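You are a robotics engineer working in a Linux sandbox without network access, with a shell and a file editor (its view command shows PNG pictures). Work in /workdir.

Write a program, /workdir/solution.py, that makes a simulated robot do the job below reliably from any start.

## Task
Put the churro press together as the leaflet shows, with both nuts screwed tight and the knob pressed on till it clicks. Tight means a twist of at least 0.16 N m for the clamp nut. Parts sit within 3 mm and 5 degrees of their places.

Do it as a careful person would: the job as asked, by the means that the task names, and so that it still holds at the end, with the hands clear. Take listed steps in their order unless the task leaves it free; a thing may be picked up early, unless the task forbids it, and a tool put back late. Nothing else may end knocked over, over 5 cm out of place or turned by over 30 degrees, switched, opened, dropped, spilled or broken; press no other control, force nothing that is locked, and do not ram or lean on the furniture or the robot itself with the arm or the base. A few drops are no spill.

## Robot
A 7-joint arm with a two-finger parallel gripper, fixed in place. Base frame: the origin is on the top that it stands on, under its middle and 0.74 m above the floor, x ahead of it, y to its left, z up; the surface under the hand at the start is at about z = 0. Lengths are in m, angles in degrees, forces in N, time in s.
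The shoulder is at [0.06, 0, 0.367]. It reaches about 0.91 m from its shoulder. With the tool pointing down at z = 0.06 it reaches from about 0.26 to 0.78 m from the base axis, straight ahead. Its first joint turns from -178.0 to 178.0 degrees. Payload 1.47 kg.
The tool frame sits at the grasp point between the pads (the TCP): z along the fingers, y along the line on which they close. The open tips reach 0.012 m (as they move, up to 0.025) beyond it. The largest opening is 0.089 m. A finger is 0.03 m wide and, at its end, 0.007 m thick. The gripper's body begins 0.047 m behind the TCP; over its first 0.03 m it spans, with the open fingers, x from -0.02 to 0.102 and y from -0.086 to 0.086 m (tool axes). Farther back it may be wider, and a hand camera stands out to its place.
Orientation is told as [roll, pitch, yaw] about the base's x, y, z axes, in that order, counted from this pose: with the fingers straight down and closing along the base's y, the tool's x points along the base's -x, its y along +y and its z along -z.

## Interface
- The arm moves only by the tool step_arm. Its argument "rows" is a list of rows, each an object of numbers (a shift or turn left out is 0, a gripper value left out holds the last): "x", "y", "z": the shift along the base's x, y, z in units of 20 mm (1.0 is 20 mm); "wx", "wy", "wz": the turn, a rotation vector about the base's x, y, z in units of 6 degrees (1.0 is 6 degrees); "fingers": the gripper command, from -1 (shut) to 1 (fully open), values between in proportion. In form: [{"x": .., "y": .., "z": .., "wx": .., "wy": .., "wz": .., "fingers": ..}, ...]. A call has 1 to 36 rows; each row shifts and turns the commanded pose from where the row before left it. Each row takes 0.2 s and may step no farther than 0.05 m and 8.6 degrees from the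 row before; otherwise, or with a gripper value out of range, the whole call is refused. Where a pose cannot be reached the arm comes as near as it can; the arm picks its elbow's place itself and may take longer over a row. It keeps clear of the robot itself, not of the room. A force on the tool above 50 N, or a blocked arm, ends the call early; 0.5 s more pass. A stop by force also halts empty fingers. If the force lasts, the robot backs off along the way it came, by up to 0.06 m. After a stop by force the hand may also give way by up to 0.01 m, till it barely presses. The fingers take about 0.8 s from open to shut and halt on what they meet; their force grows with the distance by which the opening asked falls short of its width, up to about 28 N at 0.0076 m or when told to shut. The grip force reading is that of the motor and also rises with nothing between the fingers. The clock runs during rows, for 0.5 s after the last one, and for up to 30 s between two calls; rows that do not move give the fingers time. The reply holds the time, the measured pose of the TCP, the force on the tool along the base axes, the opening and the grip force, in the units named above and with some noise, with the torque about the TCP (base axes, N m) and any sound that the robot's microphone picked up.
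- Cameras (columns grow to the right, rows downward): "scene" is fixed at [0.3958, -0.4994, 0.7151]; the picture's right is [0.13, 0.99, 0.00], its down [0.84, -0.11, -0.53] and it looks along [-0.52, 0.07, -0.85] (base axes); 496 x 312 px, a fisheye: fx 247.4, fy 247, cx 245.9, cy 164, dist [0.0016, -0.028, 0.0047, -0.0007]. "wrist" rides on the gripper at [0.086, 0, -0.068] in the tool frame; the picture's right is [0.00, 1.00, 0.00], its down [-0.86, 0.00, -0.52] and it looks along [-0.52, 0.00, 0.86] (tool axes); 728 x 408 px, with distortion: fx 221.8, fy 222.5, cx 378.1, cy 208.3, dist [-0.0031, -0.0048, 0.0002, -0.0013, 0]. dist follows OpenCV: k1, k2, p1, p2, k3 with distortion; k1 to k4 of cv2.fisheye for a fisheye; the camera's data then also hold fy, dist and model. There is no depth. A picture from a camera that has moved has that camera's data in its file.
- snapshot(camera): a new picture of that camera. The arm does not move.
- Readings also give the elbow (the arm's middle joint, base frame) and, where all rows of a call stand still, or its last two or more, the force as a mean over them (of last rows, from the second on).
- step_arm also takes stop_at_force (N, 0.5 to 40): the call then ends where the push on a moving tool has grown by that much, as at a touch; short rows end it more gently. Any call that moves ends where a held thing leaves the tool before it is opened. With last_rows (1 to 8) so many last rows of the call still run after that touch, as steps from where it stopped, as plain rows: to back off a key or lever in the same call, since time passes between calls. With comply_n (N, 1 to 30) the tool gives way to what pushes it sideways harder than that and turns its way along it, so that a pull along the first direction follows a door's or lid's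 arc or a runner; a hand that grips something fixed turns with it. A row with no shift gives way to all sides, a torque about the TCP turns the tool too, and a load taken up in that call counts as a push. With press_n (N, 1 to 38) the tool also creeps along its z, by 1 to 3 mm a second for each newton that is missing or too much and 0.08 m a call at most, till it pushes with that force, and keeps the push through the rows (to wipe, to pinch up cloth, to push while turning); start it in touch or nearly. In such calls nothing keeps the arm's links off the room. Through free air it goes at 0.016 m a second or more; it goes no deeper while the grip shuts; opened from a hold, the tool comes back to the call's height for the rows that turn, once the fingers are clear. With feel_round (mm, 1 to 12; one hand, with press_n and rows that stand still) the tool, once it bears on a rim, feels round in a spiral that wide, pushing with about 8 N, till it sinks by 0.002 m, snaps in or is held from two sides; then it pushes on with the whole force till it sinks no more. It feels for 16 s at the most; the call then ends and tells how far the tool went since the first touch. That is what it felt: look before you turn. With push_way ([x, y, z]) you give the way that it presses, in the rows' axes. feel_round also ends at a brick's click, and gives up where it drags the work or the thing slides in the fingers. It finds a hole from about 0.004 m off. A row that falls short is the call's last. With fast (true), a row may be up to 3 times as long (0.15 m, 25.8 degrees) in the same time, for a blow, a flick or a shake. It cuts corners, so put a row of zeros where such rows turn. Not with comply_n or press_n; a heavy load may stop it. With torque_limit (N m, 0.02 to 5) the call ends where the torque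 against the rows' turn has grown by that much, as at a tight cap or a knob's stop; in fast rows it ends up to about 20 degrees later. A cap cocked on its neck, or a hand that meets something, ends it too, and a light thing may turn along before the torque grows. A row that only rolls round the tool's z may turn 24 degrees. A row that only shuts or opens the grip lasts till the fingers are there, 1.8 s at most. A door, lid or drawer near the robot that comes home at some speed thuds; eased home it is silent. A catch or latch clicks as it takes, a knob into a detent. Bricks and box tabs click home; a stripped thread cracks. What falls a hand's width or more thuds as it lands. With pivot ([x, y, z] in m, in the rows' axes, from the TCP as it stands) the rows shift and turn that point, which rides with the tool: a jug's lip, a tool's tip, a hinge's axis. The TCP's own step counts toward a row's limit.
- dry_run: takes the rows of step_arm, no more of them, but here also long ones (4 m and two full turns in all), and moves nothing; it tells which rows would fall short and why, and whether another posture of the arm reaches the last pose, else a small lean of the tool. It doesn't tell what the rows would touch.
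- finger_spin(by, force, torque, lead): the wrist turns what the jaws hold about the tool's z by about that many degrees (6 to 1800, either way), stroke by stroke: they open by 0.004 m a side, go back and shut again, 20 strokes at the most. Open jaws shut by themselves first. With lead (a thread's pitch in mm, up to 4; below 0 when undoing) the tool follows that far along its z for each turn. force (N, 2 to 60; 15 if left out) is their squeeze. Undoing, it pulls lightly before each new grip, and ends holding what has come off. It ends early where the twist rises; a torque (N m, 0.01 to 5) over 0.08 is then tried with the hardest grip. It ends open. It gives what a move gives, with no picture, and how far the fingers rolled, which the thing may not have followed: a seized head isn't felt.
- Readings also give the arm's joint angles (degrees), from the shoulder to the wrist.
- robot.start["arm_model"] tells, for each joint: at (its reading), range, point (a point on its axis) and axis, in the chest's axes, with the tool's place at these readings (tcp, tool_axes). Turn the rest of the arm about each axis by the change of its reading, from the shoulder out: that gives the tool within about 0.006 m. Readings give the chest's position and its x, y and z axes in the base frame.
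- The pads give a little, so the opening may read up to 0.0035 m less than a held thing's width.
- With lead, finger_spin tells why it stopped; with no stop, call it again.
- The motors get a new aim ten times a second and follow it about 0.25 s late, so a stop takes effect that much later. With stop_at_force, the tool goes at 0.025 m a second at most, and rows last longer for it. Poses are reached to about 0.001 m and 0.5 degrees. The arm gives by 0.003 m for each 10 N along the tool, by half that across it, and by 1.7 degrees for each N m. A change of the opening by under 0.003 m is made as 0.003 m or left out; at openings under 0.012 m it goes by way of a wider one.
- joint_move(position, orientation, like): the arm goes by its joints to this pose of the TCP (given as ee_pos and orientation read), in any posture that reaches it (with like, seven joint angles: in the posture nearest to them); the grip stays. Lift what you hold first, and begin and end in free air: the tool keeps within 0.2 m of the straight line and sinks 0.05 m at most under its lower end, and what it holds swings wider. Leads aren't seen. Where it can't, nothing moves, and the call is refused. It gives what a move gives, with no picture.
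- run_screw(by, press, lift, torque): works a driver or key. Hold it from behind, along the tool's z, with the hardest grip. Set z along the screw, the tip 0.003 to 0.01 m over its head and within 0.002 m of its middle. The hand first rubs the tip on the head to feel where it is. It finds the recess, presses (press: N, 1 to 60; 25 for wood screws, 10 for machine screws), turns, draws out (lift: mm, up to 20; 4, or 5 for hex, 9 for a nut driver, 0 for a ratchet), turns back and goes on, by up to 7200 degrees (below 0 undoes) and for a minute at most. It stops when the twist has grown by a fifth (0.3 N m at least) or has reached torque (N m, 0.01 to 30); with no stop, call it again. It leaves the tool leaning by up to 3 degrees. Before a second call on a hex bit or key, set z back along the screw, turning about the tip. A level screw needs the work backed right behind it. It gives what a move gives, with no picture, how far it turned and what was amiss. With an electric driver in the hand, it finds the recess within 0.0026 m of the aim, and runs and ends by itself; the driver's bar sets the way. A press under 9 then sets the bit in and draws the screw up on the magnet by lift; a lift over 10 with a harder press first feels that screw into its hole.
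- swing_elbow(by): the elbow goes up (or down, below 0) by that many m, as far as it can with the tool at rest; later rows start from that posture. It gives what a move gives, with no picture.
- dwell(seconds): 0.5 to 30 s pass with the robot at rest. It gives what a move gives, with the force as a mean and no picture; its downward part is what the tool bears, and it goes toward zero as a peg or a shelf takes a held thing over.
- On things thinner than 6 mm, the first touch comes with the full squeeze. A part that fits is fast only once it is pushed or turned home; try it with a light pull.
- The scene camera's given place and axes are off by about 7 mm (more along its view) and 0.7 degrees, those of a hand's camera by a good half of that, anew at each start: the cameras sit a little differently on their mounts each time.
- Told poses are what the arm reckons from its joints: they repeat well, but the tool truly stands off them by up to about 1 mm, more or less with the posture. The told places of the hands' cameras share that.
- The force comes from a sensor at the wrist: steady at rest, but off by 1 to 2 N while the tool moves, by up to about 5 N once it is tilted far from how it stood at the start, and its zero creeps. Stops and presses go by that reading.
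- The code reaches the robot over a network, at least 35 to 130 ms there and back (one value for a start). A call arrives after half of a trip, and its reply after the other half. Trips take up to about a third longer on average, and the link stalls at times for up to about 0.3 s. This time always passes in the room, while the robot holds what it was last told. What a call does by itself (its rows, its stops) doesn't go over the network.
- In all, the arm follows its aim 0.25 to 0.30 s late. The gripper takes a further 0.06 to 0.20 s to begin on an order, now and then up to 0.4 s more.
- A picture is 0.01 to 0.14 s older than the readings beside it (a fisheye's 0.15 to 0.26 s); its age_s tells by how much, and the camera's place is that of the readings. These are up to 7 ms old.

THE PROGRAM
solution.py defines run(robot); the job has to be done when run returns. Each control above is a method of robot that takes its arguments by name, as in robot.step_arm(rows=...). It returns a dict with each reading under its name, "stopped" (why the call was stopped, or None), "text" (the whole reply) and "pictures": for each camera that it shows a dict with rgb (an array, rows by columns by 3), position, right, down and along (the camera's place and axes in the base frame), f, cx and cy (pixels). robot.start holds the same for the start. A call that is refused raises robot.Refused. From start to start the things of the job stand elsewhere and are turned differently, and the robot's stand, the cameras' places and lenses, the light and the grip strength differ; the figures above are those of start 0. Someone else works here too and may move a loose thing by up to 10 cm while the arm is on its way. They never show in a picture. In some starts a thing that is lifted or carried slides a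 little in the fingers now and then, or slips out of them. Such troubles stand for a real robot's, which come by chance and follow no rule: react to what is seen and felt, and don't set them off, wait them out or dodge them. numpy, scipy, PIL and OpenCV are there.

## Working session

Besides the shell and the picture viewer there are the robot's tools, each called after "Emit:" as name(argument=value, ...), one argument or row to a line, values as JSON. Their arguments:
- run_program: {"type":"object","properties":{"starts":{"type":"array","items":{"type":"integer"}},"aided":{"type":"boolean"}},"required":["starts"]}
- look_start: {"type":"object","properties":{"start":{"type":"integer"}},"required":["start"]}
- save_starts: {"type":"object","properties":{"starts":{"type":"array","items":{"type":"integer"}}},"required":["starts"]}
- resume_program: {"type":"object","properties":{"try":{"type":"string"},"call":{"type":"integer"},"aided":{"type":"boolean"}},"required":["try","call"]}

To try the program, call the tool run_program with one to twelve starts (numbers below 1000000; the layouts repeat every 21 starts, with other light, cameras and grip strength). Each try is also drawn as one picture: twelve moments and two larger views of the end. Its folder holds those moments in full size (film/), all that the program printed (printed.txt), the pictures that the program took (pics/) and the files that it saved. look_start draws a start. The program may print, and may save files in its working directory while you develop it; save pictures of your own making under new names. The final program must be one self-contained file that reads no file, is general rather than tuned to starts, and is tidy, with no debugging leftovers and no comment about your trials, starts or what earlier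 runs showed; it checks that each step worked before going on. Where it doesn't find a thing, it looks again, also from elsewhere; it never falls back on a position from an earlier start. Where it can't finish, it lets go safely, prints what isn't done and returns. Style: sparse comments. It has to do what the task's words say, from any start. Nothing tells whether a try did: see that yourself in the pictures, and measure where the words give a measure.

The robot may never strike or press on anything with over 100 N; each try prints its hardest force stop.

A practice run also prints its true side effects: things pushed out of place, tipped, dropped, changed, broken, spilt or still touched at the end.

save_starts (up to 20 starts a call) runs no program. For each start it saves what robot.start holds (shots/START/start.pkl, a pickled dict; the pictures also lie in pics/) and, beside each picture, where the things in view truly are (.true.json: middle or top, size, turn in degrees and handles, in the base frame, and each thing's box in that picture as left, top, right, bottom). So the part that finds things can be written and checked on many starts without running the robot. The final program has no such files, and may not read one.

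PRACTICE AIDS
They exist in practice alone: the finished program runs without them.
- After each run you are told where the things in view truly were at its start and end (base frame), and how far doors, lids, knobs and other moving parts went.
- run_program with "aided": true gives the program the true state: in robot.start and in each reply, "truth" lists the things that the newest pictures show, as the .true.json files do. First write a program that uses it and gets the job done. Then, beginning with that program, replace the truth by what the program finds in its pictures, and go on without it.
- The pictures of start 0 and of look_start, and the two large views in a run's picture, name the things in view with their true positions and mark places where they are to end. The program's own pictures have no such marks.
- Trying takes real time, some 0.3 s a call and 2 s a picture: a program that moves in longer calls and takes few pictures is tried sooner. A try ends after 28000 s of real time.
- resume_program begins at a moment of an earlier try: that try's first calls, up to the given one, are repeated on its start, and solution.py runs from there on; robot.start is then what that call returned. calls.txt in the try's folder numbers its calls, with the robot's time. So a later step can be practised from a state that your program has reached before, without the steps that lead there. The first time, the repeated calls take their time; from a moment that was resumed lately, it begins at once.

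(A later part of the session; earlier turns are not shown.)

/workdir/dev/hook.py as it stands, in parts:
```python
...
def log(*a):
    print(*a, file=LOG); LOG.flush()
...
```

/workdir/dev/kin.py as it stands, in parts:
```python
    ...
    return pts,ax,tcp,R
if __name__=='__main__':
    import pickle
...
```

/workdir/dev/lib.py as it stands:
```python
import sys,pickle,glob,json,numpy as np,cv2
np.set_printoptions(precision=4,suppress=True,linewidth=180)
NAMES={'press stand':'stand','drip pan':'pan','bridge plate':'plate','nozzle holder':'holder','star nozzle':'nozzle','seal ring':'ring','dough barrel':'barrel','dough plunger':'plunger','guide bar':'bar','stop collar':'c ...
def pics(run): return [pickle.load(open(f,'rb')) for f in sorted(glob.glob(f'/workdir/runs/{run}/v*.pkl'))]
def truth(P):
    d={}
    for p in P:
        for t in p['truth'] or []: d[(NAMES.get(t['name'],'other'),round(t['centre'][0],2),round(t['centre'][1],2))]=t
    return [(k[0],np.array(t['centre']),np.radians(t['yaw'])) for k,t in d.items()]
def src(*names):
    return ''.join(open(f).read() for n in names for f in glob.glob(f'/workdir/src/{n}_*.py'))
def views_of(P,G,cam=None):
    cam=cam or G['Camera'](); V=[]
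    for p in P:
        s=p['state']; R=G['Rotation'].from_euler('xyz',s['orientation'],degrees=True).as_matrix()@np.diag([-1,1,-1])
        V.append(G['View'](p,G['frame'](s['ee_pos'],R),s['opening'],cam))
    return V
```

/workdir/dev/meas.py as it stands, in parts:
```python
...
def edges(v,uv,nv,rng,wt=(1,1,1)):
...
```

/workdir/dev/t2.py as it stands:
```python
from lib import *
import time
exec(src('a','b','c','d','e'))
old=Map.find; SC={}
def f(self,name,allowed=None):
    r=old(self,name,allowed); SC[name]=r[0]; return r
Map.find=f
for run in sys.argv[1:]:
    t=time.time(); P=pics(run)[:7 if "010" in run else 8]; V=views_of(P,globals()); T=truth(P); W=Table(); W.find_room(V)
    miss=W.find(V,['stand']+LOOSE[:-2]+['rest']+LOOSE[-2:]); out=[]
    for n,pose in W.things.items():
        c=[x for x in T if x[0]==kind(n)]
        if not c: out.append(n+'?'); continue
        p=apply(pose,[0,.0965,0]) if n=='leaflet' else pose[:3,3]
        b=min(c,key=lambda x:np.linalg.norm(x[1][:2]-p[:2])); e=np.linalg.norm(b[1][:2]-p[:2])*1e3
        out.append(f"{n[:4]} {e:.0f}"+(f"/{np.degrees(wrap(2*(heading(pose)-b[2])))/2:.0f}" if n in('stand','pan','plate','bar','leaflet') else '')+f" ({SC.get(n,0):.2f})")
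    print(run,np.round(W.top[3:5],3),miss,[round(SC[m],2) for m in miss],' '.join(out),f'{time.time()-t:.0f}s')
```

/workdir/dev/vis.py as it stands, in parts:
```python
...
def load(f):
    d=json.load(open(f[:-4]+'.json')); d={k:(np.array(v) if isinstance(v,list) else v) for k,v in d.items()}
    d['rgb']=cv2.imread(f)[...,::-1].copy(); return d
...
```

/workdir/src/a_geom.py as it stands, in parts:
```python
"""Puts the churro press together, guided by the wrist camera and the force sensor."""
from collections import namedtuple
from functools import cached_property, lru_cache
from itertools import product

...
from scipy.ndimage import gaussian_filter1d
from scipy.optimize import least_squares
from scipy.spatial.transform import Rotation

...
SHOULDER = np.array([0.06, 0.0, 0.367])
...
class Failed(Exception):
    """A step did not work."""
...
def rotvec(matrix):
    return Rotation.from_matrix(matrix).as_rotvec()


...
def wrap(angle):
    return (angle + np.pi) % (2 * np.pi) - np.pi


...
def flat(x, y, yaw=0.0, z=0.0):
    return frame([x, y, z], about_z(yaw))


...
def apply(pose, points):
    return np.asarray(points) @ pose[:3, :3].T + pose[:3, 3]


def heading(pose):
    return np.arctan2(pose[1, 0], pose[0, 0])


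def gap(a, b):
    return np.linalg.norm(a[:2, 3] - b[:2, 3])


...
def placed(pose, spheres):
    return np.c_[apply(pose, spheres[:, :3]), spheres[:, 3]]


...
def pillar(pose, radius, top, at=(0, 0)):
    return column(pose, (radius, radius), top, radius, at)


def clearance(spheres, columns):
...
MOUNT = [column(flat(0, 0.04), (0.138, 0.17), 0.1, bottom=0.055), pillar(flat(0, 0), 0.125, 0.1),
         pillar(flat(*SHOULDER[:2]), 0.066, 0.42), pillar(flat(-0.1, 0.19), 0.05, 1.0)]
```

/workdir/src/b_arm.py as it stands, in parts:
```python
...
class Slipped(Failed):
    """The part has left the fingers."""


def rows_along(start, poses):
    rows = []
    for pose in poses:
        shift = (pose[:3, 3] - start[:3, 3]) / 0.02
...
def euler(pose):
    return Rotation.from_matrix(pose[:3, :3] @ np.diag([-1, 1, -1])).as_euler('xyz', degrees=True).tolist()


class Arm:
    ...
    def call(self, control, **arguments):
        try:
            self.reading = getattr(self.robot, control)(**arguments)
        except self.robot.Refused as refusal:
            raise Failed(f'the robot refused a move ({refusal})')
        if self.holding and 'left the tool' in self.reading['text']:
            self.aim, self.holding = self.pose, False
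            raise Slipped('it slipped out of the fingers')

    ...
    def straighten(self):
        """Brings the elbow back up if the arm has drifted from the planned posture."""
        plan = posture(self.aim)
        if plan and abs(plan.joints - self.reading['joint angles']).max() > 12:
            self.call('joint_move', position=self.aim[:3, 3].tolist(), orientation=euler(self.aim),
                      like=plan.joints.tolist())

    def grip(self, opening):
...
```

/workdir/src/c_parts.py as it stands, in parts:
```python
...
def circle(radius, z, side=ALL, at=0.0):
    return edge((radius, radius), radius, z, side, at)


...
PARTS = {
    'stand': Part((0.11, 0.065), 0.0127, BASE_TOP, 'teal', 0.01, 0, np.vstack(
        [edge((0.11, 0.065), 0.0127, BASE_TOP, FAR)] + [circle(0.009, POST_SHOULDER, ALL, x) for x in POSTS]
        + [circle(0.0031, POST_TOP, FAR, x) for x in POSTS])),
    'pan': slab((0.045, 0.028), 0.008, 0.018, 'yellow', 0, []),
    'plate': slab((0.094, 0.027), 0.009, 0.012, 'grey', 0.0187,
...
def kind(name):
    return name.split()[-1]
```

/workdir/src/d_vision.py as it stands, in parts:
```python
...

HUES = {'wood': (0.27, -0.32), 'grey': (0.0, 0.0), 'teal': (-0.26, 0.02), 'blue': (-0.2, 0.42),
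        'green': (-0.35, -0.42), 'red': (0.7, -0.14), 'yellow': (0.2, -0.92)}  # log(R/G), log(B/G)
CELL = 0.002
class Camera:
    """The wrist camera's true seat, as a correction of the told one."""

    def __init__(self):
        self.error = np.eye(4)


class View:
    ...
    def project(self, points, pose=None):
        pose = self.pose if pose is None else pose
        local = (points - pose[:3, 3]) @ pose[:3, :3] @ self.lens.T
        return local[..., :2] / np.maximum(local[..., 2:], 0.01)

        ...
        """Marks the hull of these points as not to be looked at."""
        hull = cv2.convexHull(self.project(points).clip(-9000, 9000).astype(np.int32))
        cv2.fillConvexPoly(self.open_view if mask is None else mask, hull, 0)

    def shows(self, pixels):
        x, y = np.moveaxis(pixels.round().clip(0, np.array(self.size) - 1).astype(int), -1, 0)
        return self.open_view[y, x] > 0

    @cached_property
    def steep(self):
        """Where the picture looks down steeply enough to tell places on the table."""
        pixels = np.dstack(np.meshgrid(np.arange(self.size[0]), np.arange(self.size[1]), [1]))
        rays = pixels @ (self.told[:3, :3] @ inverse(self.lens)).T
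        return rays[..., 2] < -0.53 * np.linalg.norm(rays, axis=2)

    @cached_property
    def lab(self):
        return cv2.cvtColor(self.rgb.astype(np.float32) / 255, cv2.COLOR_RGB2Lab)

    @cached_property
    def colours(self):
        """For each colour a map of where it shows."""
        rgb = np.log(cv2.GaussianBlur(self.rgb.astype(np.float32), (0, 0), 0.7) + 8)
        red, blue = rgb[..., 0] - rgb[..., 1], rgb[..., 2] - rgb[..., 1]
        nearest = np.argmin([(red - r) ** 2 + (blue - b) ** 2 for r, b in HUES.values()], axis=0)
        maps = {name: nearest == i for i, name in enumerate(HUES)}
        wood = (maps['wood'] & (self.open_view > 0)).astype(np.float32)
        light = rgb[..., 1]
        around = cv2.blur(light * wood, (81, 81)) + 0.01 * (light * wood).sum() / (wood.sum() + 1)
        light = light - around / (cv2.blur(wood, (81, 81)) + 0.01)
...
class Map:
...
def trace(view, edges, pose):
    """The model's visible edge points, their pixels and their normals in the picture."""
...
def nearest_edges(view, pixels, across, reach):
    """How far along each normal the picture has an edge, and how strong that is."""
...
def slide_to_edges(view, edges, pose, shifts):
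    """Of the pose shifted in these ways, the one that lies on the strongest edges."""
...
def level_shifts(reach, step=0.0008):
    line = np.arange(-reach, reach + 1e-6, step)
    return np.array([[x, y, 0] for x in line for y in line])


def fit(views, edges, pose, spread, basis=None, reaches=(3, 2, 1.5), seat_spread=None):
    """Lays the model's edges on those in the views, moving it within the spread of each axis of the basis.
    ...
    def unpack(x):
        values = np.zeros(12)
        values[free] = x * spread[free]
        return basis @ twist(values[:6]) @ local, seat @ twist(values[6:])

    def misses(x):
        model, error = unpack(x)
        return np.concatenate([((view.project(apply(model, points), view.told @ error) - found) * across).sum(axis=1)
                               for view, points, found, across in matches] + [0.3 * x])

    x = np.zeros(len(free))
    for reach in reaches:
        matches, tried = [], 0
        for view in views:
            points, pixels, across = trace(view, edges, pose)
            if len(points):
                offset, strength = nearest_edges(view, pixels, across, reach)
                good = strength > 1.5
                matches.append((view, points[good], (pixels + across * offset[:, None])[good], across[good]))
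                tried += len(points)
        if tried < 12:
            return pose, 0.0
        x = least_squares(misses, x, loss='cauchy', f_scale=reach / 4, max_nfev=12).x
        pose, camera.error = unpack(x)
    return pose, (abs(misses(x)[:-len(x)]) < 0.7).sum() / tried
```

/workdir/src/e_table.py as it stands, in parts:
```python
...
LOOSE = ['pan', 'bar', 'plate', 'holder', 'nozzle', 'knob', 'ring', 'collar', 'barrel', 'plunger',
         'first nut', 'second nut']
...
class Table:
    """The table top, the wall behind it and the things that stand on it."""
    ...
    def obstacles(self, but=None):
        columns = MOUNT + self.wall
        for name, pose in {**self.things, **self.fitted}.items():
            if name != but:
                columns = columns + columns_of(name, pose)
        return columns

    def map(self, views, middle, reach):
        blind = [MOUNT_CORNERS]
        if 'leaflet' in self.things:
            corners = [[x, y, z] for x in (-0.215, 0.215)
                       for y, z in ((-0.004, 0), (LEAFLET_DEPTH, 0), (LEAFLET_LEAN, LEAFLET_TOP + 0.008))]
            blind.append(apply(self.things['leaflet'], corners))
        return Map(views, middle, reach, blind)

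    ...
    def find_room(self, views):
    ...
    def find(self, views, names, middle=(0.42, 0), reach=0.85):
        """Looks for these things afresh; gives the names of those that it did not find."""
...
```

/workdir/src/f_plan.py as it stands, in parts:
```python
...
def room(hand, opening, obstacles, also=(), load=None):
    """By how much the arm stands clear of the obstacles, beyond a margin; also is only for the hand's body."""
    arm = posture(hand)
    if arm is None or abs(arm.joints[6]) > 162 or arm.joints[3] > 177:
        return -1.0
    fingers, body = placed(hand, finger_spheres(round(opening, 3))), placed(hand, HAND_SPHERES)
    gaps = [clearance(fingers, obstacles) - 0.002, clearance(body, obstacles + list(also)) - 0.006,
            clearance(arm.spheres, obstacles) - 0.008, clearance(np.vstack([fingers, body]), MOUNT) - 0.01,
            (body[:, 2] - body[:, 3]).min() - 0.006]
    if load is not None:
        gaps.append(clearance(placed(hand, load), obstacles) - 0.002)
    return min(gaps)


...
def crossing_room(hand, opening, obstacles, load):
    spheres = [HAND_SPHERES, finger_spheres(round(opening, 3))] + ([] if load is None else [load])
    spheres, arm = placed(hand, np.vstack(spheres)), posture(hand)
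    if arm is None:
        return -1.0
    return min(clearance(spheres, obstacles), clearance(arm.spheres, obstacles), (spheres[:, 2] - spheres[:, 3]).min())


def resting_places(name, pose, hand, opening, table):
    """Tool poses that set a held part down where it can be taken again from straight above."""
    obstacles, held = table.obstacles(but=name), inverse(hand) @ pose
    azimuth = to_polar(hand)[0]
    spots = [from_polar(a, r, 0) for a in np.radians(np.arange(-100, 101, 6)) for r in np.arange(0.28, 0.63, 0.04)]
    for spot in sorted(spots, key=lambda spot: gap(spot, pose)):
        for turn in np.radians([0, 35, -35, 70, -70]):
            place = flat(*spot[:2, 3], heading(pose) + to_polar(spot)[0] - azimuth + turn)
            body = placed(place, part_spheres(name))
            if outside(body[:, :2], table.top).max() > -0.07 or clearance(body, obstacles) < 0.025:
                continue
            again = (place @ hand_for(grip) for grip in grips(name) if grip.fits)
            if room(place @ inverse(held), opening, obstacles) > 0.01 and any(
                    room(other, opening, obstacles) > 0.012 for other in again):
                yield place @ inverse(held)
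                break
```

```bash
cd /workdir; python3 - <<'E'
import re
p='src/d_vision.py'; s=open(p).read()
s=s.replace("""HUES = {'wood': (0.27, -0.32), 'grey': (0.0, 0.0), 'teal': (-0.26, 0.02), 'blue': (-0.2, 0.42),
        'green': (-0.35, -0.42), 'red': (0.7, -0.14), 'yellow': (0.2, -0.92)}  # log(R/G), log(B/G)""",
"""HUES = {'wood': (0.28, -0.32), 'grey': (0.0, 0.0), 'teal': (-0.26, 0.02), 'blue': (-0.2, 0.42), 'olive': (0.04, -0.4),
        'green': (-0.35, -0.42), 'red': (0.7, -0.14), 'yellow': (0.2, -0.92)}  # log(R/G), log(B/G)""")
s=s.replace('''    """The wrist camera's true seat, as a correction of the told one."""

    def __init__(self):
        self.error = np.eye(4)
''','''    """What is learnt of the wrist camera: the error of its told seat, and its colour cast."""

    def __init__(self):
        self.error = np.eye(4)
        self.cast = np.zeros(2)

    def balance(self, views):
        hues = np.vstack([view.hues[view.steep & (view.open_view > 0)][::7] for view in views]) - HUES['wood']
        for reach in (0.2, 0.15, 0.12):
            self.cast = np.median(hues[np.linalg.norm(hues - self.cast, axis=1) < reach], axis=0)
''')
s=s.replace('''    @cached_property
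    def colours(self):
        """For each colour a map of where it shows."""
        rgb = np.log(cv2.GaussianBlur(self.rgb.astype(np.float32), (0, 0), 0.7) + 8)
        red, blue = rgb[..., 0] - rgb[..., 1], rgb[..., 2] - rgb[..., 1]
''','''    @cached_property
    def log_rgb(self):
        return np.log(cv2.GaussianBlur(self.rgb.astype(np.float32), (0, 0), 0.7) + 8)

    @property
    def hues(self):
        return self.log_rgb[..., ::2] - self.log_rgb[..., 1:2]

    @cached_property
    def colours(self):
        """For each colour a map of where it shows."""
        rgb = self.log_rgb
        red, blue = np.moveaxis(self.hues - np.float32(self.camera.cast), 2, 0)
''')
open(p,'w').write(s)
p='src/b_arm.py'; s=open(p).read()
s=s.replace('''            self.call('joint_move', position=self.aim[:3, 3].tolist(), orientation=euler(self.aim),
                      like=plan.joints.tolist())
''','''            with suppress(Refusal):
                self.call('joint_move', position=self.aim[:3, 3].tolist(), orientation=euler(self.aim),
                          like=plan.joints.tolist())
''')
s=s.replace('''    """The part has left the fingers."""
''','''    """The part has left the fingers."""


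class Refusal(Failed):
    """The robot did not take a call."""
''').replace("raise Failed(f'the robot refused","raise Refusal(f'the robot refused")
open(p,'w').write(s)
p='src/a_geom.py'; s=open(p).read()
s=s.replace("from collections import namedtuple\n","from collections import namedtuple\nfrom contextlib import suppress\n")
s=s.replace('''         pillar(flat(*SHOULDER[:2]), 0.066, 0.42), pillar(flat(-0.1, 0.19), 0.05, 1.0)]''','''         pillar(flat(*SHOULDER[:2]), 0.066, 0.42), pillar(flat(-0.1, 0.19), 0.05, 1.0)]''')
open(p,'w').write(s)
p='src/e_table.py'; s=open(p).read()
s=s.replace('''        columns = MOUNT + self.wall
''','''        columns = self.wall
''')
open(p,'w').write(s)
p='src/f_plan.py'; s=open(p).read()
s=s.replace('''clearance(arm.spheres, obstacles) - 0.008, clearance(np.vstack([fingers, body]), MOUNT) - 0.01,''','''clearance(arm.spheres, obstacles + MOUNT[:1]) - 0.008, clearance(np.vstack([fingers, body]), MOUNT) - 0.012,''')
s=s.replace('''    return min(clearance(spheres, obstacles), clearance(arm.spheres, obstacles), (spheres''','''    return min(clearance(spheres, obstacles + MOUNT), clearance(arm.spheres, obstacles), (spheres''')
s=s.replace("clearance(placed(hand, load), obstacles) - 0.002","clearance(placed(hand, load), obstacles + MOUNT) - 0.002")
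s=s.replace("clearance(body, obstacles) < 0.025","clearance(body, obstacles + MOUNT) < 0.025")
open(p,'w').write(s)
E
cd dev; sed -i 's/W=Table(); W.find_room(V)/V[0].camera.balance(V); W=Table(); W.find_room(V)/' t2.py t4.py; sed -i 's/print(run,np.round/print(run,V[0].camera.cast.round(2),np.round/' t2.py
python3 t2.py 010_start12 010_start13 010_start14 010_start15 010_start16 010_start17 010_start18 010_start19 > /tmp/a & python3 t2.py 009_start{0,1,2,3,4,5,6,7,8,9} > /tmp/b; wait; cat /tmp/a /tmp/b
```

```text
010_start12 [-0.01 -0.02] [0.63  0.409] [] [] leaflet? stan 3/1 (0.89) pan 6/-1 (0.78) bar 3/0 (0.88) plat 8/-1 (0.67) hold 3 (0.63) nozz 3 (0.91) knob 3 (0.86) ring 8 (0.85) coll 1 (0.92) barr 2 (0.73) plun 3 (0.85) rest? firs 7 (0.84) seco 2 (0.84) 12s
010_start13 [ 0.04 -0.1 ] [0.404 0.619] [] [] leaf 1/-1 (0.00) stan 4/1 (0.87) pan 4/1 (0.89) bar 4/1 (0.96) plat 0/-1 (0.89) hold 1 (0.71) nozz 7 (0.84) knob 7 (0.71) ring 1 (0.86) coll 5 (0.91) barr 9 (0.48) plun 5 (0.94) rest 4 (0.60) firs 2 (0.83) seco 4 (0.80) 12s
010_start14 [ 0.03 -0.01] [0.407 0.626] [] [] leaf 2/0 (0.00) stan 4/1 (0.86) pan 3/4 (0.82) bar 1/-1 (0.78) plat 6/2 (0.76) hold 4 (0.71) nozz 5 (0.80) knob 4 (0.85) ring 5 (0.88) coll 5 (0.80) barr 3 (0.63) plun 3 (0.89) rest 4 (0.47) firs 6 (0.86) seco 5 (0.86) 12s
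010_start15 [ 0.03 -0.04] [0.623 0.407] [] [] leaf 1/-1 (0.00) stan 4/1 (0.86) pan 4/-2 (0.78) bar 6/1 (0.84) plat 2/-2 (0.78) hold 5 (0.77) nozz 5 (0.87) knob 4 (0.89) ring 4 (0.87) coll 5 (0.86) barr 6 (0.51) plun 10 (0.85) rest 4 (0.48) firs 7 (0.83) seco 3 (0.80) 12s
010_start16 [-0.02  0.02] [0.403 0.619] [] [] leaf 2/-1 (0.00) stan 4/0 (0.89) pan 4/0 (0.77) bar 4/-1 (0.84) plat 3/-1 (0.88) hold 3 (0.68) nozz 4 (0.83) knob 5 (0.90) ring 3 (0.85) coll 4 (0.90) barr 6 (0.56) plun 4 (0.88) rest 4 (0.51) firs 3 (0.86) seco 3 (0.83) 13s
010_start17 [ 0.1 -0.1] [0.412 0.628] [] [] leaf 2/0 (0.00) stan 2/-2 (0.78) pan 3/0 (0.76) bar 8/0 (0.76) plat 2/4 (0.66) hold 4 (0.75) nozz 2 (0.79) knob 1 (0.76) ring 1 (0.72) coll 9 (0.53) barr 7 (0.27) plun 7 (0.71) rest 1 (0.33) firs 4 (0.60) seco 3 (0.59) 12s
010_start18 [ 0.03 -0.01] [0.402 0.614] [] [] leaf 7/0 (0.00) stan 7/-1 (0.84) pan 6/1 (0.75) bar 8/0 (0.90) plat 4/0 (0.81) hold 4 (0.70) nozz 5 (0.78) knob 11 (0.83) ring 5 (0.83) coll 11 (0.68) barr 7 (0.52) plun 9 (0.82) rest 8 (0.50) firs 7 (0.84) seco 6 (0.82) 11s
010_start19 [ 0.04 -0.02] [0.607 0.403] [] [] leaf 2/-1 (0.00) stan 2/-1 (0.89) pan 3/1 (0.80) bar 7/-2 (0.83) plat 4/1 (0.79) hold 5 (0.78) nozz 2 (0.86) knob 4 (0.84) ring 1 (0.78) coll 3 (0.91) barr 3 (0.60) plun 5 (0.81) rest 4 (0.37) firs 2 (0.88) seco 3 (0.77) 11s
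009_start0 [ 0.02 -0.02] [0.611 0.403] [] [] leaf 1/-1 (0.00) stan 4/-1 (0.88) pan 5/-2 (0.86) bar 4/0 (0.84) plat 4/0 (0.83) hold 4 (0.73) nozz 5 (0.66) knob 4 (0.76) ring 4 (0.74) coll 4 (0.77) barr 5 (0.87) plun 3 (0.86) rest 5 (0.38) firs 5 (0.78) seco 3 (0.77) 12s
009_start1 [ 0.02 -0.02] [0.623 0.406] [] [] leaf 5/0 (0.00) stan 2/1 (0.92) pan 4/0 (0.72) bar 3/1 (0.94) plat 4/0 (0.70) hold 9 (0.63) nozz 1 (0.86) knob 3 (0.88) ring 2 (0.83) coll 3 (0.97) barr 3 (0.59) plun 4 (0.89) rest 4 (0.45) firs 3 (0.90) seco 6 (0.85) 12s
009_start2 [0.01 0.01] [0.407 0.625] [] [] leaf 7/1 (0.00) stan 4/2 (0.83) pan 4/1 (0.79) bar 5/1 (0.83) plat 4/1 (0.77) hold 3 (0.67) nozz 6 (0.82) knob 5 (0.82) ring 3 (0.83) coll 5 (0.80) barr 3 (0.52) plun 6 (0.77) rest 4 (0.50) firs 3 (0.81) seco 5 (0.79) 12s
009_start3 [ 0.02 -0.01] [0.625 0.406] [] [] leaf 5/1 (0.00) stan 2/-1 (0.90) pan 5/2 (0.78) bar 4/2 (0.91) plat 5/-1 (0.71) hold 5 (0.61) nozz 3 (0.56) knob 4 (0.92) ring 5 (0.93) coll 4 (0.89) barr 3 (0.65) plun 4 (0.90) rest 4 (0.64) firs 3 (0.88) seco 2 (0.84) 12s
009_start4 [-0.03 -0.03] [0.407 0.621] [] [] leaf 5/0 (0.00) stan 4/-2 (0.86) pan 4/1 (0.83) bar 6/-1 (0.71) plat 3/-2 (0.70) hold 4 (0.70) nozz 3 (0.87) knob 2 (0.80) ring 4 (0.92) coll 3 (0.82) barr 4 (0.53) plun 6 (0.70) rest 3 (0.30) firs 3 (0.77) seco 5 (0.67) 12s
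009_start5 [ 0.05 -0.04] [0.627 0.409] [] [] leaf 7/-0 (0.00) stan 5/-2 (0.83) pan 6/0 (0.79) bar 11/-1 (0.82) plat 4/0 (0.81) hold 5 (0.67) nozz 6 (0.74) knob 5 (0.82) ring 5 (0.75) coll 8 (0.79) barr 5 (0.56) plun 8 (0.83) rest 5 (0.48) firs 5 (0.81) seco 6 (0.80) 12s
009_start6 [-0.02  0.02] [0.405 0.62 ] [] [] leaf 6/0 (0.00) stan 2/0 (0.91) pan 3/-1 (0.78) bar 4/-1 (0.84) plat 8/1 (0.78) hold 3 (0.64) nozz 3 (0.90) knob 2 (0.91) ring 4 (0.89) coll 1 (0.91) barr 2 (0.76) plun 4 (0.89) rest 4 (0.62) firs 4 (0.87) seco 3 (0.84) 11s
009_start7 [-0.03 -0.01] [0.406 0.62 ] [] [] leaf 4/1 (0.00) stan 3/-1 (0.90) pan 3/-1 (0.92) bar 5/-1 (0.87) plat 4/0 (0.88) hold 3 (0.68) nozz 2 (0.94) knob 2 (0.97) ring 2 (0.94) coll 2 (0.90) barr 0 (0.76) plun 2 (0.90) rest 2 (0.55) firs 1 (0.88) seco 4 (0.87) 12s
009_start8 [-0.01 -0.02] [0.608 0.402] [] [] leaf 5/-0 (0.00) stan 2/1 (0.89) pan 1/-2 (0.71) bar 2/2 (0.88) plat 1/1 (0.89) hold 1 (0.72) nozz 4 (0.82) knob 4 (0.82) ring 1 (0.77) coll 3 (0.87) barr 6 (0.40) plun 2 (0.95) rest 1 (0.42) firs 3 (0.86) seco 2 (0.77) 11s
009_start9 [-0.02 -0.01] [0.408 0.624] [] [] leaf 4/1 (0.00) stan 4/0 (0.87) pan 4/3 (0.81) bar 3/0 (0.94) plat 5/2 (0.77) hold 3 (0.69) nozz 4 (0.84) knob 4 (0.83) ring 4 (0.86) coll 3 (0.86) barr 4 (0.66) plun 3 (0.84) rest 4 (0.53) firs 5 (0.82) seco 6 (0.77) 10s
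```

```bash
cd /workdir/dev; cat >> lib.py <<'E'
def overlay(G,v,edges,pose,sc=3,half=70,label=''):
    pts,px,ac=G['trace'](v,edges,pose); c=v.project(G['apply'](pose,edges[:,:3])).mean(0).round().astype(int)
    M=np.float32([[sc,0,sc*(half-c[0])+(sc-1)/2],[0,sc,sc*(half-c[1])+(sc-1)/2]])
    im=cv2.warpAffine(v.rgb[...,::-1].copy(),M,(2*half*sc,2*half*sc),flags=cv2.INTER_CUBIC)
    for p in px:
        q=(M@[*p,1]).round().astype(int); cv2.circle(im,tuple(map(int,q)),1,(255,0,255),-1)
    cv2.putText(im,label,(3,12),0,.45,(0,255,255)); return im
def sheet(T,cols,out='/workdir/dev/m.png'):
    T=list(T)
    while len(T)%cols: T.append(T[0]*0)
    cv2.imwrite(out,np.vstack([np.hstack(T[i:i+cols]) for i in range(0,len(T),cols)]))
E
cat > t6.py <<'E'
from lib import *
import time,os
exec(src('a','b','c','d','e'))
def prep(run):
    P=pics(run); V=views_of(P,globals()); cam=V[0].camera; cam.balance(V[:7]); f=f'/tmp/W_{run}.pkl'
    W=Table()
    if os.path.exists(f): W.__dict__=pickle.load(open(f,'rb'))
    else:
        W.find_room(V[:7]); W.find(V[:7],['stand']+LOOSE[:-2]+['rest']+LOOSE[-2:]); pickle.dump(W.__dict__,open(f,'wb'))
    return P,V,cam,W
if __name__=='__main__':
  for run in sys.argv[1:]:
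    P,V,cam,W=prep(run); T=truth(P); S=W.things['stand']
    C=[v for v in V[7:15] if gap(v.hand,S)<0.02]; t=time.time()
    E=PARTS['stand'].edges; base=E[E[:,2]<0.02]; high=[v for v in C if v.hand[2,3]>.25]
    seat=[.003,.003,.004,.007,.007,.007]
    S,sh=fit(high,base,S,[.01,.01,0,0,0,.05],reaches=(9,6,4),seat_spread=seat); print(run,len(C),sh,cam.error[:3,3]*1e3,np.degrees(rotvec(cam.error[:3,:3])))
    e=cam.error; 
    S,sh=fit(C,E,S,[.01,.01,.002,0,0,.05],reaches=(5,3,2,1.5),seat_spread=seat)
    tr=[x for x in T if x[0]=='stand'][0]
    print('   ',sh,cam.error[:3,3]*1e3,np.degrees(rotvec(cam.error[:3,:3])),'S',(S[:3,3]-tr[1]*[1,1,0])*1e3,np.degrees(wrap(2*(heading(S)-tr[2]))/2),time.time()-t)
  sheet([overlay(globals(),v,E,S,2,180) for v in C[:6]],3)
E
python3 t6.py 010_start12 010_start13 010_start16 010_start17 010_start18 010_start19
```

```text
010_start12 8 0.928 [ 0.1711 -0.8976  3.2839] [-0.1834 -0.0896  0.2849]
    0.8944530046224961 [24.1561  2.6176  3.6751] [-0.2897 -8.7171 14.729 ] S [0.7181 0.3084 1.6034] -17.47335580284919 0.23408055305480957Traceback (most recent call last):
  File "/workdir/dev/t6.py", line 17, in <module>
    S,sh=fit(high,base,S,[.01,.01,0,0,0,.05],reaches=(9,6,4),seat_spread=seat); print(run,len(C),sh,cam.error[:3,3]*1e3,np.degrees(rotvec(cam.error[:3,:3])))
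         ~~~^^^^^^^^^^^^^^^^^^^^^^^^^^^^^^^^^^^^^^^^^^^^^^^^^^^^^^^^^^^^^^^^^^
  File "<string>", line 600, in fit
IndexError: list index out of range
```

View /workdir/dev/m.png

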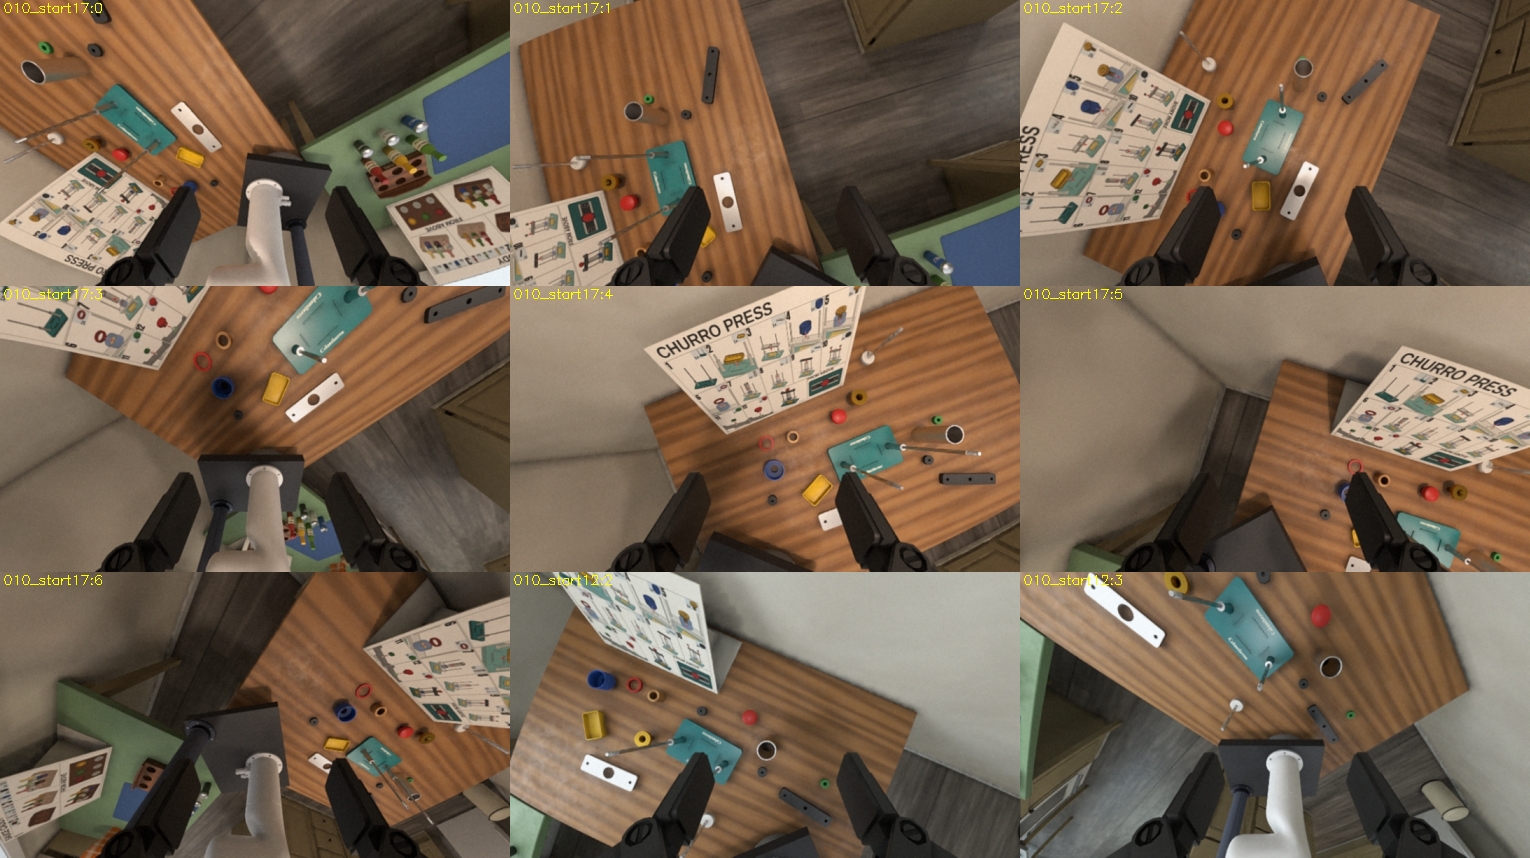

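```bash
cd /workdir; python3 - <<'E'
p='src/d_vision.py'; s=open(p).read()
a=s.index("    def misses(x):\n        model, error"); 
s=s[:a]+'''    def misses(x):
        model, error = unpack(x)
        return np.concatenate([((view.project(apply(model, points), view.told @ error) - found) * across).sum(axis=1)
                               for view, points, found, across in matches])

    x = np.zeros(len(free))
    for reach in reaches:
        matches, tried = [], 0
        for view in views:
            points, pixels, across = trace(view, edges, pose)
            if len(points):
                offset, strength = nearest_edges(view, pixels, across, reach)
                good = strength > 1.5
                matches.append((view, points[good], (pixels + across * offset[:, None])[good], across[good]))
                tried += len(points)
        if tried < 12:
            return pose, 0.0
        slopes = np.array([misses(x + step) - misses(x) for step in 0.01 * np.eye(len(x))]).T / 0.01
        for scale in (reach, reach / 2, reach / 4, reach / 4):
            miss = misses(x)
            weighted = slopes.T / (1 + (miss / scale) ** 2)
            x = x - np.linalg.solve(weighted @ slopes + np.eye(len(x)), weighted @ miss + x)
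        pose, camera.error = unpack(x)
    return pose, (abs(misses(x)) < 0.7).sum() / tried
'''
open(p,'w').write(s)
p='src/a_geom.py'; s=open(p).read()
s=s.replace("from scipy.optimize import least_squares\n","")
open(p,'w').write(s)
p='dev/t6.py'; s=open(p).read()
s=s.replace("high=[v for v in C if v.hand[2,3]>.25]","C=C+V[:7]; high=[v for v in C if v.hand[2,3]>.25]").replace("C[:6]","C[:3]+C[-3:]")
open(p,'w').write(s)
E
cd dev; python3 t6.py 010_start12 010_start13 010_start14 010_start15 010_start16 010_start17 010_start18 010_start19; grep -c skip ../runs/010*/log.txt
```

```text
010_start12 15 0.9205366357069144 [ 0.1703 -0.34    3.2849] [-0.1035 -0.0007  0.0432]
    0.8720703125 [-0.679  -1.3683  4.2111] [-0.1769  0.0826  0.086 ] S [ 0.9883 -0.1416 -1.0124] -0.3746286549555008 0.22684168815612793
010_start13 5 0.949685534591195 [-0.9667  1.4714 -7.0621] [-0.0296  0.0938  0.1757]
    0.9347368421052632 [-0.6497 -0.5589 -6.8253] [-0.1053  0.092   0.2751] S [-0.8591  0.5472 -0.8581] -0.21949575504912683 0.04379606246948242
010_start14 7 0.9621212121212122 [2.5822 4.3093 4.6849] [ 0.0855  0.2499 -0.0692]
    0.9480916030534351 [2.3099 3.1479 5.1455] [-0.0091  0.2567 -0.0926] S [-1.0291  0.2564 -0.1101] -0.06959911709709535 0.06054568290710449
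010_start15 7 0.9424778761061947 [-2.2115  2.4535  1.6991] [-0.0225 -0.3469 -0.1252]
    0.9472934472934473 [-2.4067  1.5548  1.8092] [-0.0604 -0.3282 -0.1354] S [-0.7472  0.498  -0.2888] 0.4381553892005889 0.06560492515563965
010_start16 15 0.9189789123196448 [ 1.0774  1.8328 -1.5194] [0.0077 0.3171 0.0917]
    0.890495867768595 [ 0.7343  0.7001 -0.5172] [-0.0541  0.343   0.134 ] S [ 0.35    0.4646 -1.4818] -0.41242364854656227 0.13582324981689453
010_start17 15 0.8980044345898004 [ 2.1899 -2.7822  5.699 ] [-0.0583  0.0076 -0.0736]
    0.874085684430512 [ 1.4914 -4.1401  6.3435] [-0.1925  0.0636 -0.0161] S [-0.2733  0.0431 -0.7051] 0.13117985096587537 0.13176202774047852
010_start18 13 0.936694021101993 [-3.0549 -1.3448 -8.3582] [0.1588 0.6308 0.3167]
    0.9033898305084745 [-2.9694 -2.4477 -7.5124] [0.0775 0.6252 0.3158] S [-0.1627  0.4936 -0.6907] 0.49152229834168587 0.12320137023925781
010_start19 15 0.925601750547046 [ 2.9171 -1.1099 -0.8056] [ 0.1211 -0.1039 -0.2536]
    0.8920601971977167 [ 3.0305 -2.7659 -0.1719] [-0.0339 -0.1305 -0.2401] S [ 0.2237  0.5743 -1.1967] -0.18405676918976774 0.14737963676452637
../runs/010_start12/log.txt:0
../runs/010_start13/log.txt:0
../runs/010_start14/log.txt:4
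../runs/010_start15/log.txt:4
../runs/010_start16/log.txt:0
../runs/010_start17/log.txt:0
../runs/010_start18/log.txt:1
../runs/010_start19/log.txt:0
```

View /workdir/dev/m.png

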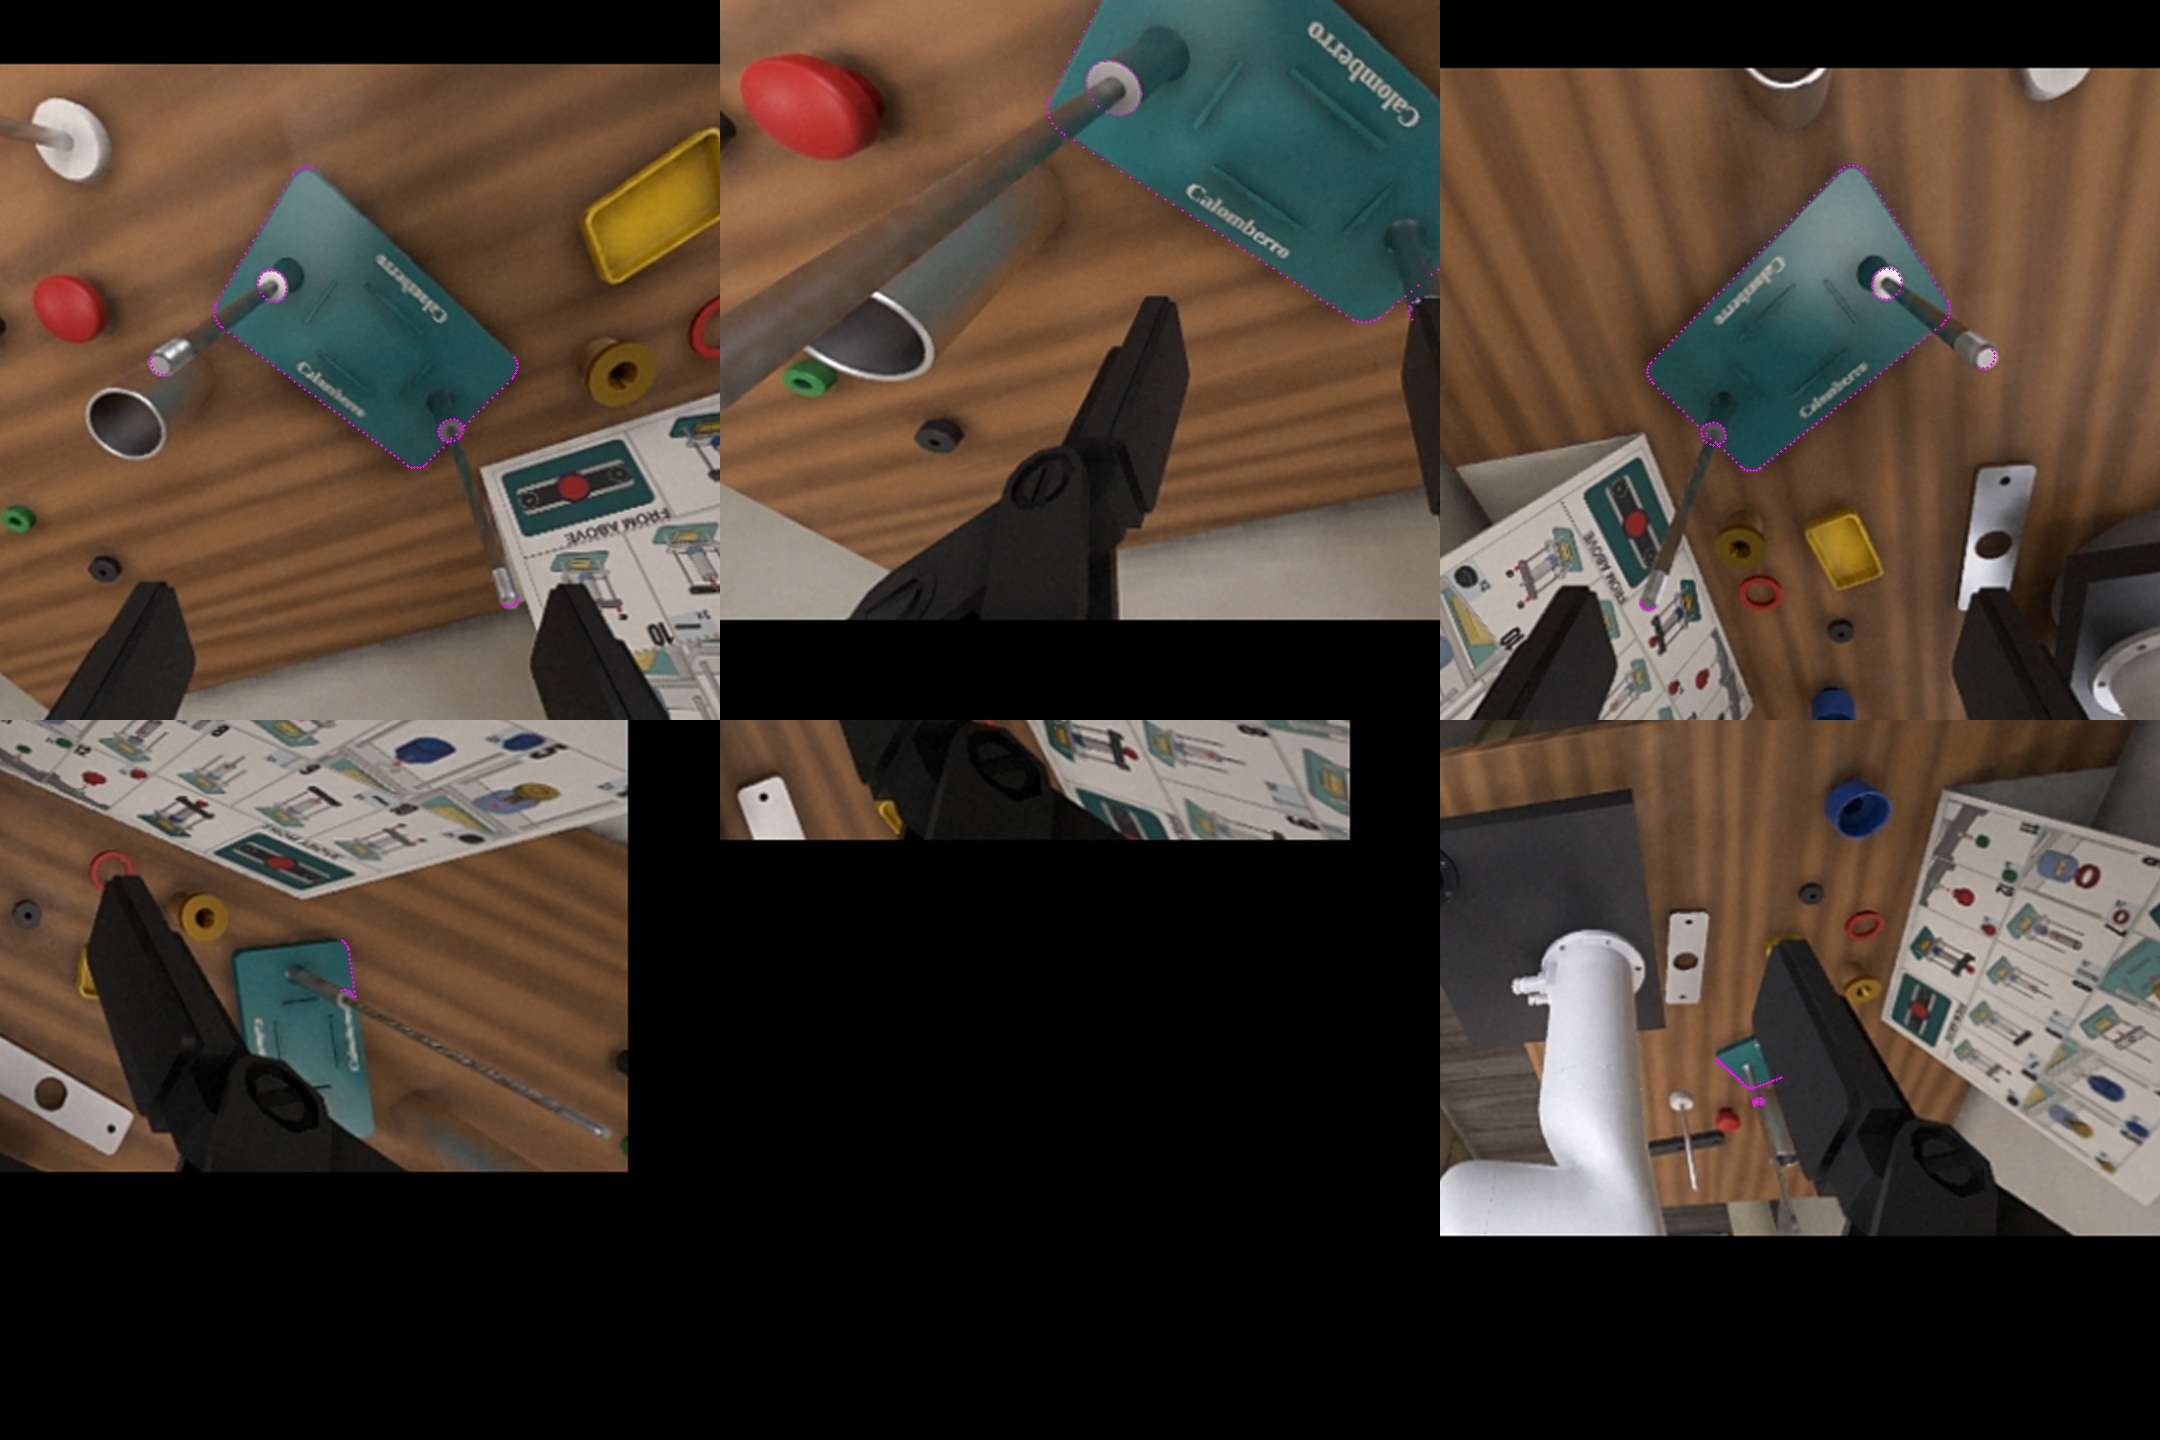

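```bash
cd /workdir/dev; cat > t7.py <<'E'
from t6 import *
def calib(V,W):
    S=W.things['stand']; C=[v for v in V[7:15] if gap(v.hand,S)<0.02]; n=len(C); C=C+V[:7]; high=[v for v in C if v.hand[2,3]>.25]
    E=PARTS['stand'].edges; base=E[E[:,2]<0.02]; seat=[.003,.003,.004,.007,.007,.007]
    S,sh=fit(high,base,S,[.01,.01,0,0,0,.05],reaches=(9,6,4),seat_spread=seat)
    S,sh=fit(C,E,S,[.01,.01,.002,0,0,.05],reaches=(5,3,2,1.5),seat_spread=seat); W.things['stand']=S
    return V[7+n:]
if __name__=='__main__':
  names=sys.argv[1].split(','); out=[]
  for run in sys.argv[2:]:
    P,V,cam,W=prep(run); T=truth(P); H=calib(V,W); line=run
    for n in LOOSE:
        if kind(n) not in names and names!=['all']: continue
        pose=W.things[n]; v=min(H,key=lambda v:gap(v.hand,pose))
        if gap(v.hand,pose)>.1: continue
        sc,pose=W.map([v],pose[:3,3],.06 if PARTS[kind(n)].half[0]<.05 else .13).find(n)
        E=PARTS[kind(n)].edges
        pose=slide_to_edges(v,E,pose,level_shifts(.006))
        pose,sh=fit([v],E,pose,[.005,.005,0.001,0,0,.06*(n in('pan','plate','bar'))],reaches=(4,3,2,1.5))
        c=[x for x in T if x[0]==kind(n)]; b=min(c,key=lambda x:np.linalg.norm(x[1][:2]-pose[:2,3]))
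        e=(pose[:3,3]-b[1]*[1,1,0])*1e3; e=e@v.hand[:3,:3]*[1,1,-1]
        lab=f'{n[:5]} {e[0]:.1f},{e[1]:.1f},{e[2]:.1f} {sc:.2f} {sh:.2f}'; line+=' | '+lab
        big=PARTS[kind(n)].half[0]>.04
        out.append(overlay(globals(),v,E,pose,*((1,200) if PARTS[kind(n)].half[0]>.05 else (2,100) if big or n in('barrel','plunger') else (4,50)),label=lab))
    print(line)
  sheet(out[:20],4 if len(out)<=12 else 5)
E
python3 t7.py all 010_start19 010_start12 010_start14 010_start15 010_start16 010_start18; python3 t7.py all 010_start19 >/dev/null
```

```text
010_start19 | pan -1.3,0.7,-0.6 0.86 0.88 | bar -0.1,-0.0,0.0 0.95 0.99 | plate 94.9,2.0,34.9 0.39 0.30 | holde 0.1,0.0,1.0 0.71 0.99 | nozzl -1.2,0.2,2.3 0.95 0.97 | knob -0.4,-0.4,-2.1 0.99 0.87 | ring -0.5,0.1,-0.8 0.99 0.81 | colla -0.3,0.3,-0.2 0.91 0.98 | barre 0.4,0.2,-0.1 0.71 0.94 | plung -1.0,-0.1,-0.3 0.96 0.89 | first -0.3,0.1,0.4 0.98 0.88 | secon -0.8,-0.4,-0.1 1.00 0.66
010_start12 | pan 0.2,-0.1,0.1 0.82 0.79 | bar 0.1,0.2,-0.1 0.61 0.97 | plate 1.4,0.6,0.6 0.79 0.99 | holde 1.3,0.8,1.2 0.86 0.91 | nozzl -0.1,0.8,-0.2 0.97 0.98 | knob 0.5,0.4,-1.9 0.99 0.69 | ring 0.3,0.2,-0.7 0.99 0.86 | colla 0.2,-0.2,-0.5 0.97 0.93 | barre 1.7,0.3,0.1 0.70 0.98 | plung 1.3,0.6,-0.2 0.99 0.79 | first 0.6,1.3,0.2 0.99 0.68 | secon -0.5,-1.1,-0.5 1.00 0.62
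010_start14 | pan -0.8,-0.3,0.1 0.82 0.84 | bar -0.0,-1.3,0.3 0.90 0.43 | plate 0.1,0.2,0.5 0.78 1.00 | holde 0.1,0.7,1.2 0.71 0.96 | nozzl -0.6,0.5,-0.3 0.96 0.89 | knob -0.9,0.7,-2.2 0.99 0.81 | ring -1.0,0.3,-0.6 0.99 0.84 | colla -0.3,0.4,-0.5 0.99 0.86 | barre -0.4,1.5,-0.4 0.78 0.93 | plung -0.5,0.8,-0.3 0.97 0.89 | first -1.0,0.4,-0.2 1.00 0.67 | secon -0.2,0.9,-0.1 1.00 0.66
010_start15 | pan -0.1,0.4,-0.7 0.86 0.76 | bar -1.1,0.1,-0.7 0.96 0.96 | holde 0.1,0.6,0.5 0.73 0.81 | nozzl -0.5,-0.1,-0.8 0.95 0.97 | knob -0.5,0.1,-2.1 1.00 0.50 | ring -0.2,0.9,-1.3 0.99 0.84 | colla -0.6,0.0,-0.4 0.99 0.79 | barre -0.2,0.5,-0.5 0.74 0.92 | plung -1.5,0.2,-0.3 0.98 0.90 | first -0.5,0.2,-0.0 1.00 0.63 | secon -0.1,0.6,0.0 1.00 0.68
010_start16 | pan -0.8,-0.6,-0.7 0.86 0.86 | bar -1.1,0.1,-0.0 0.98 0.97 | holde 0.3,-0.9,0.8 0.71 0.96 | nozzl -0.6,-0.4,-0.6 0.94 0.90 | knob -0.7,-0.5,-2.1 1.00 0.67 | ring 0.2,-0.3,-0.6 0.99 0.79 | colla -0.3,-0.1,-0.5 0.98 0.84 | barre 0.0,-0.5,-0.2 0.69 0.93 | plung 0.2,-0.1,0.0 0.93 0.74 | first -0.0,-0.2,0.0 1.00 0.74 | secon -0.5,-1.0,-0.1 0.99 0.69
010_start18 | pan 0.8,-0.2,0.3 0.80 0.63 | bar 0.8,-0.2,0.4 0.97 0.93 | plate -0.6,0.3,0.4 0.72 0.85 | holde 0.5,-0.5,1.1 0.71 0.97 | nozzl -0.2,-0.9,0.5 0.88 0.78 | knob -0.4,-0.5,-1.9 1.00 0.88 | ring -0.4,0.1,-0.5 1.00 0.81 | colla -0.1,-0.7,-0.4 0.99 0.84 | barre 0.3,-1.2,0.4 0.75 0.95 | plung 0.2,-1.3,-0.0 0.84 0.95 | first 0.1,-0.3,0.0 1.00 0.66 | secon 0.4,-0.6,0.2 0.96 0.73
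```

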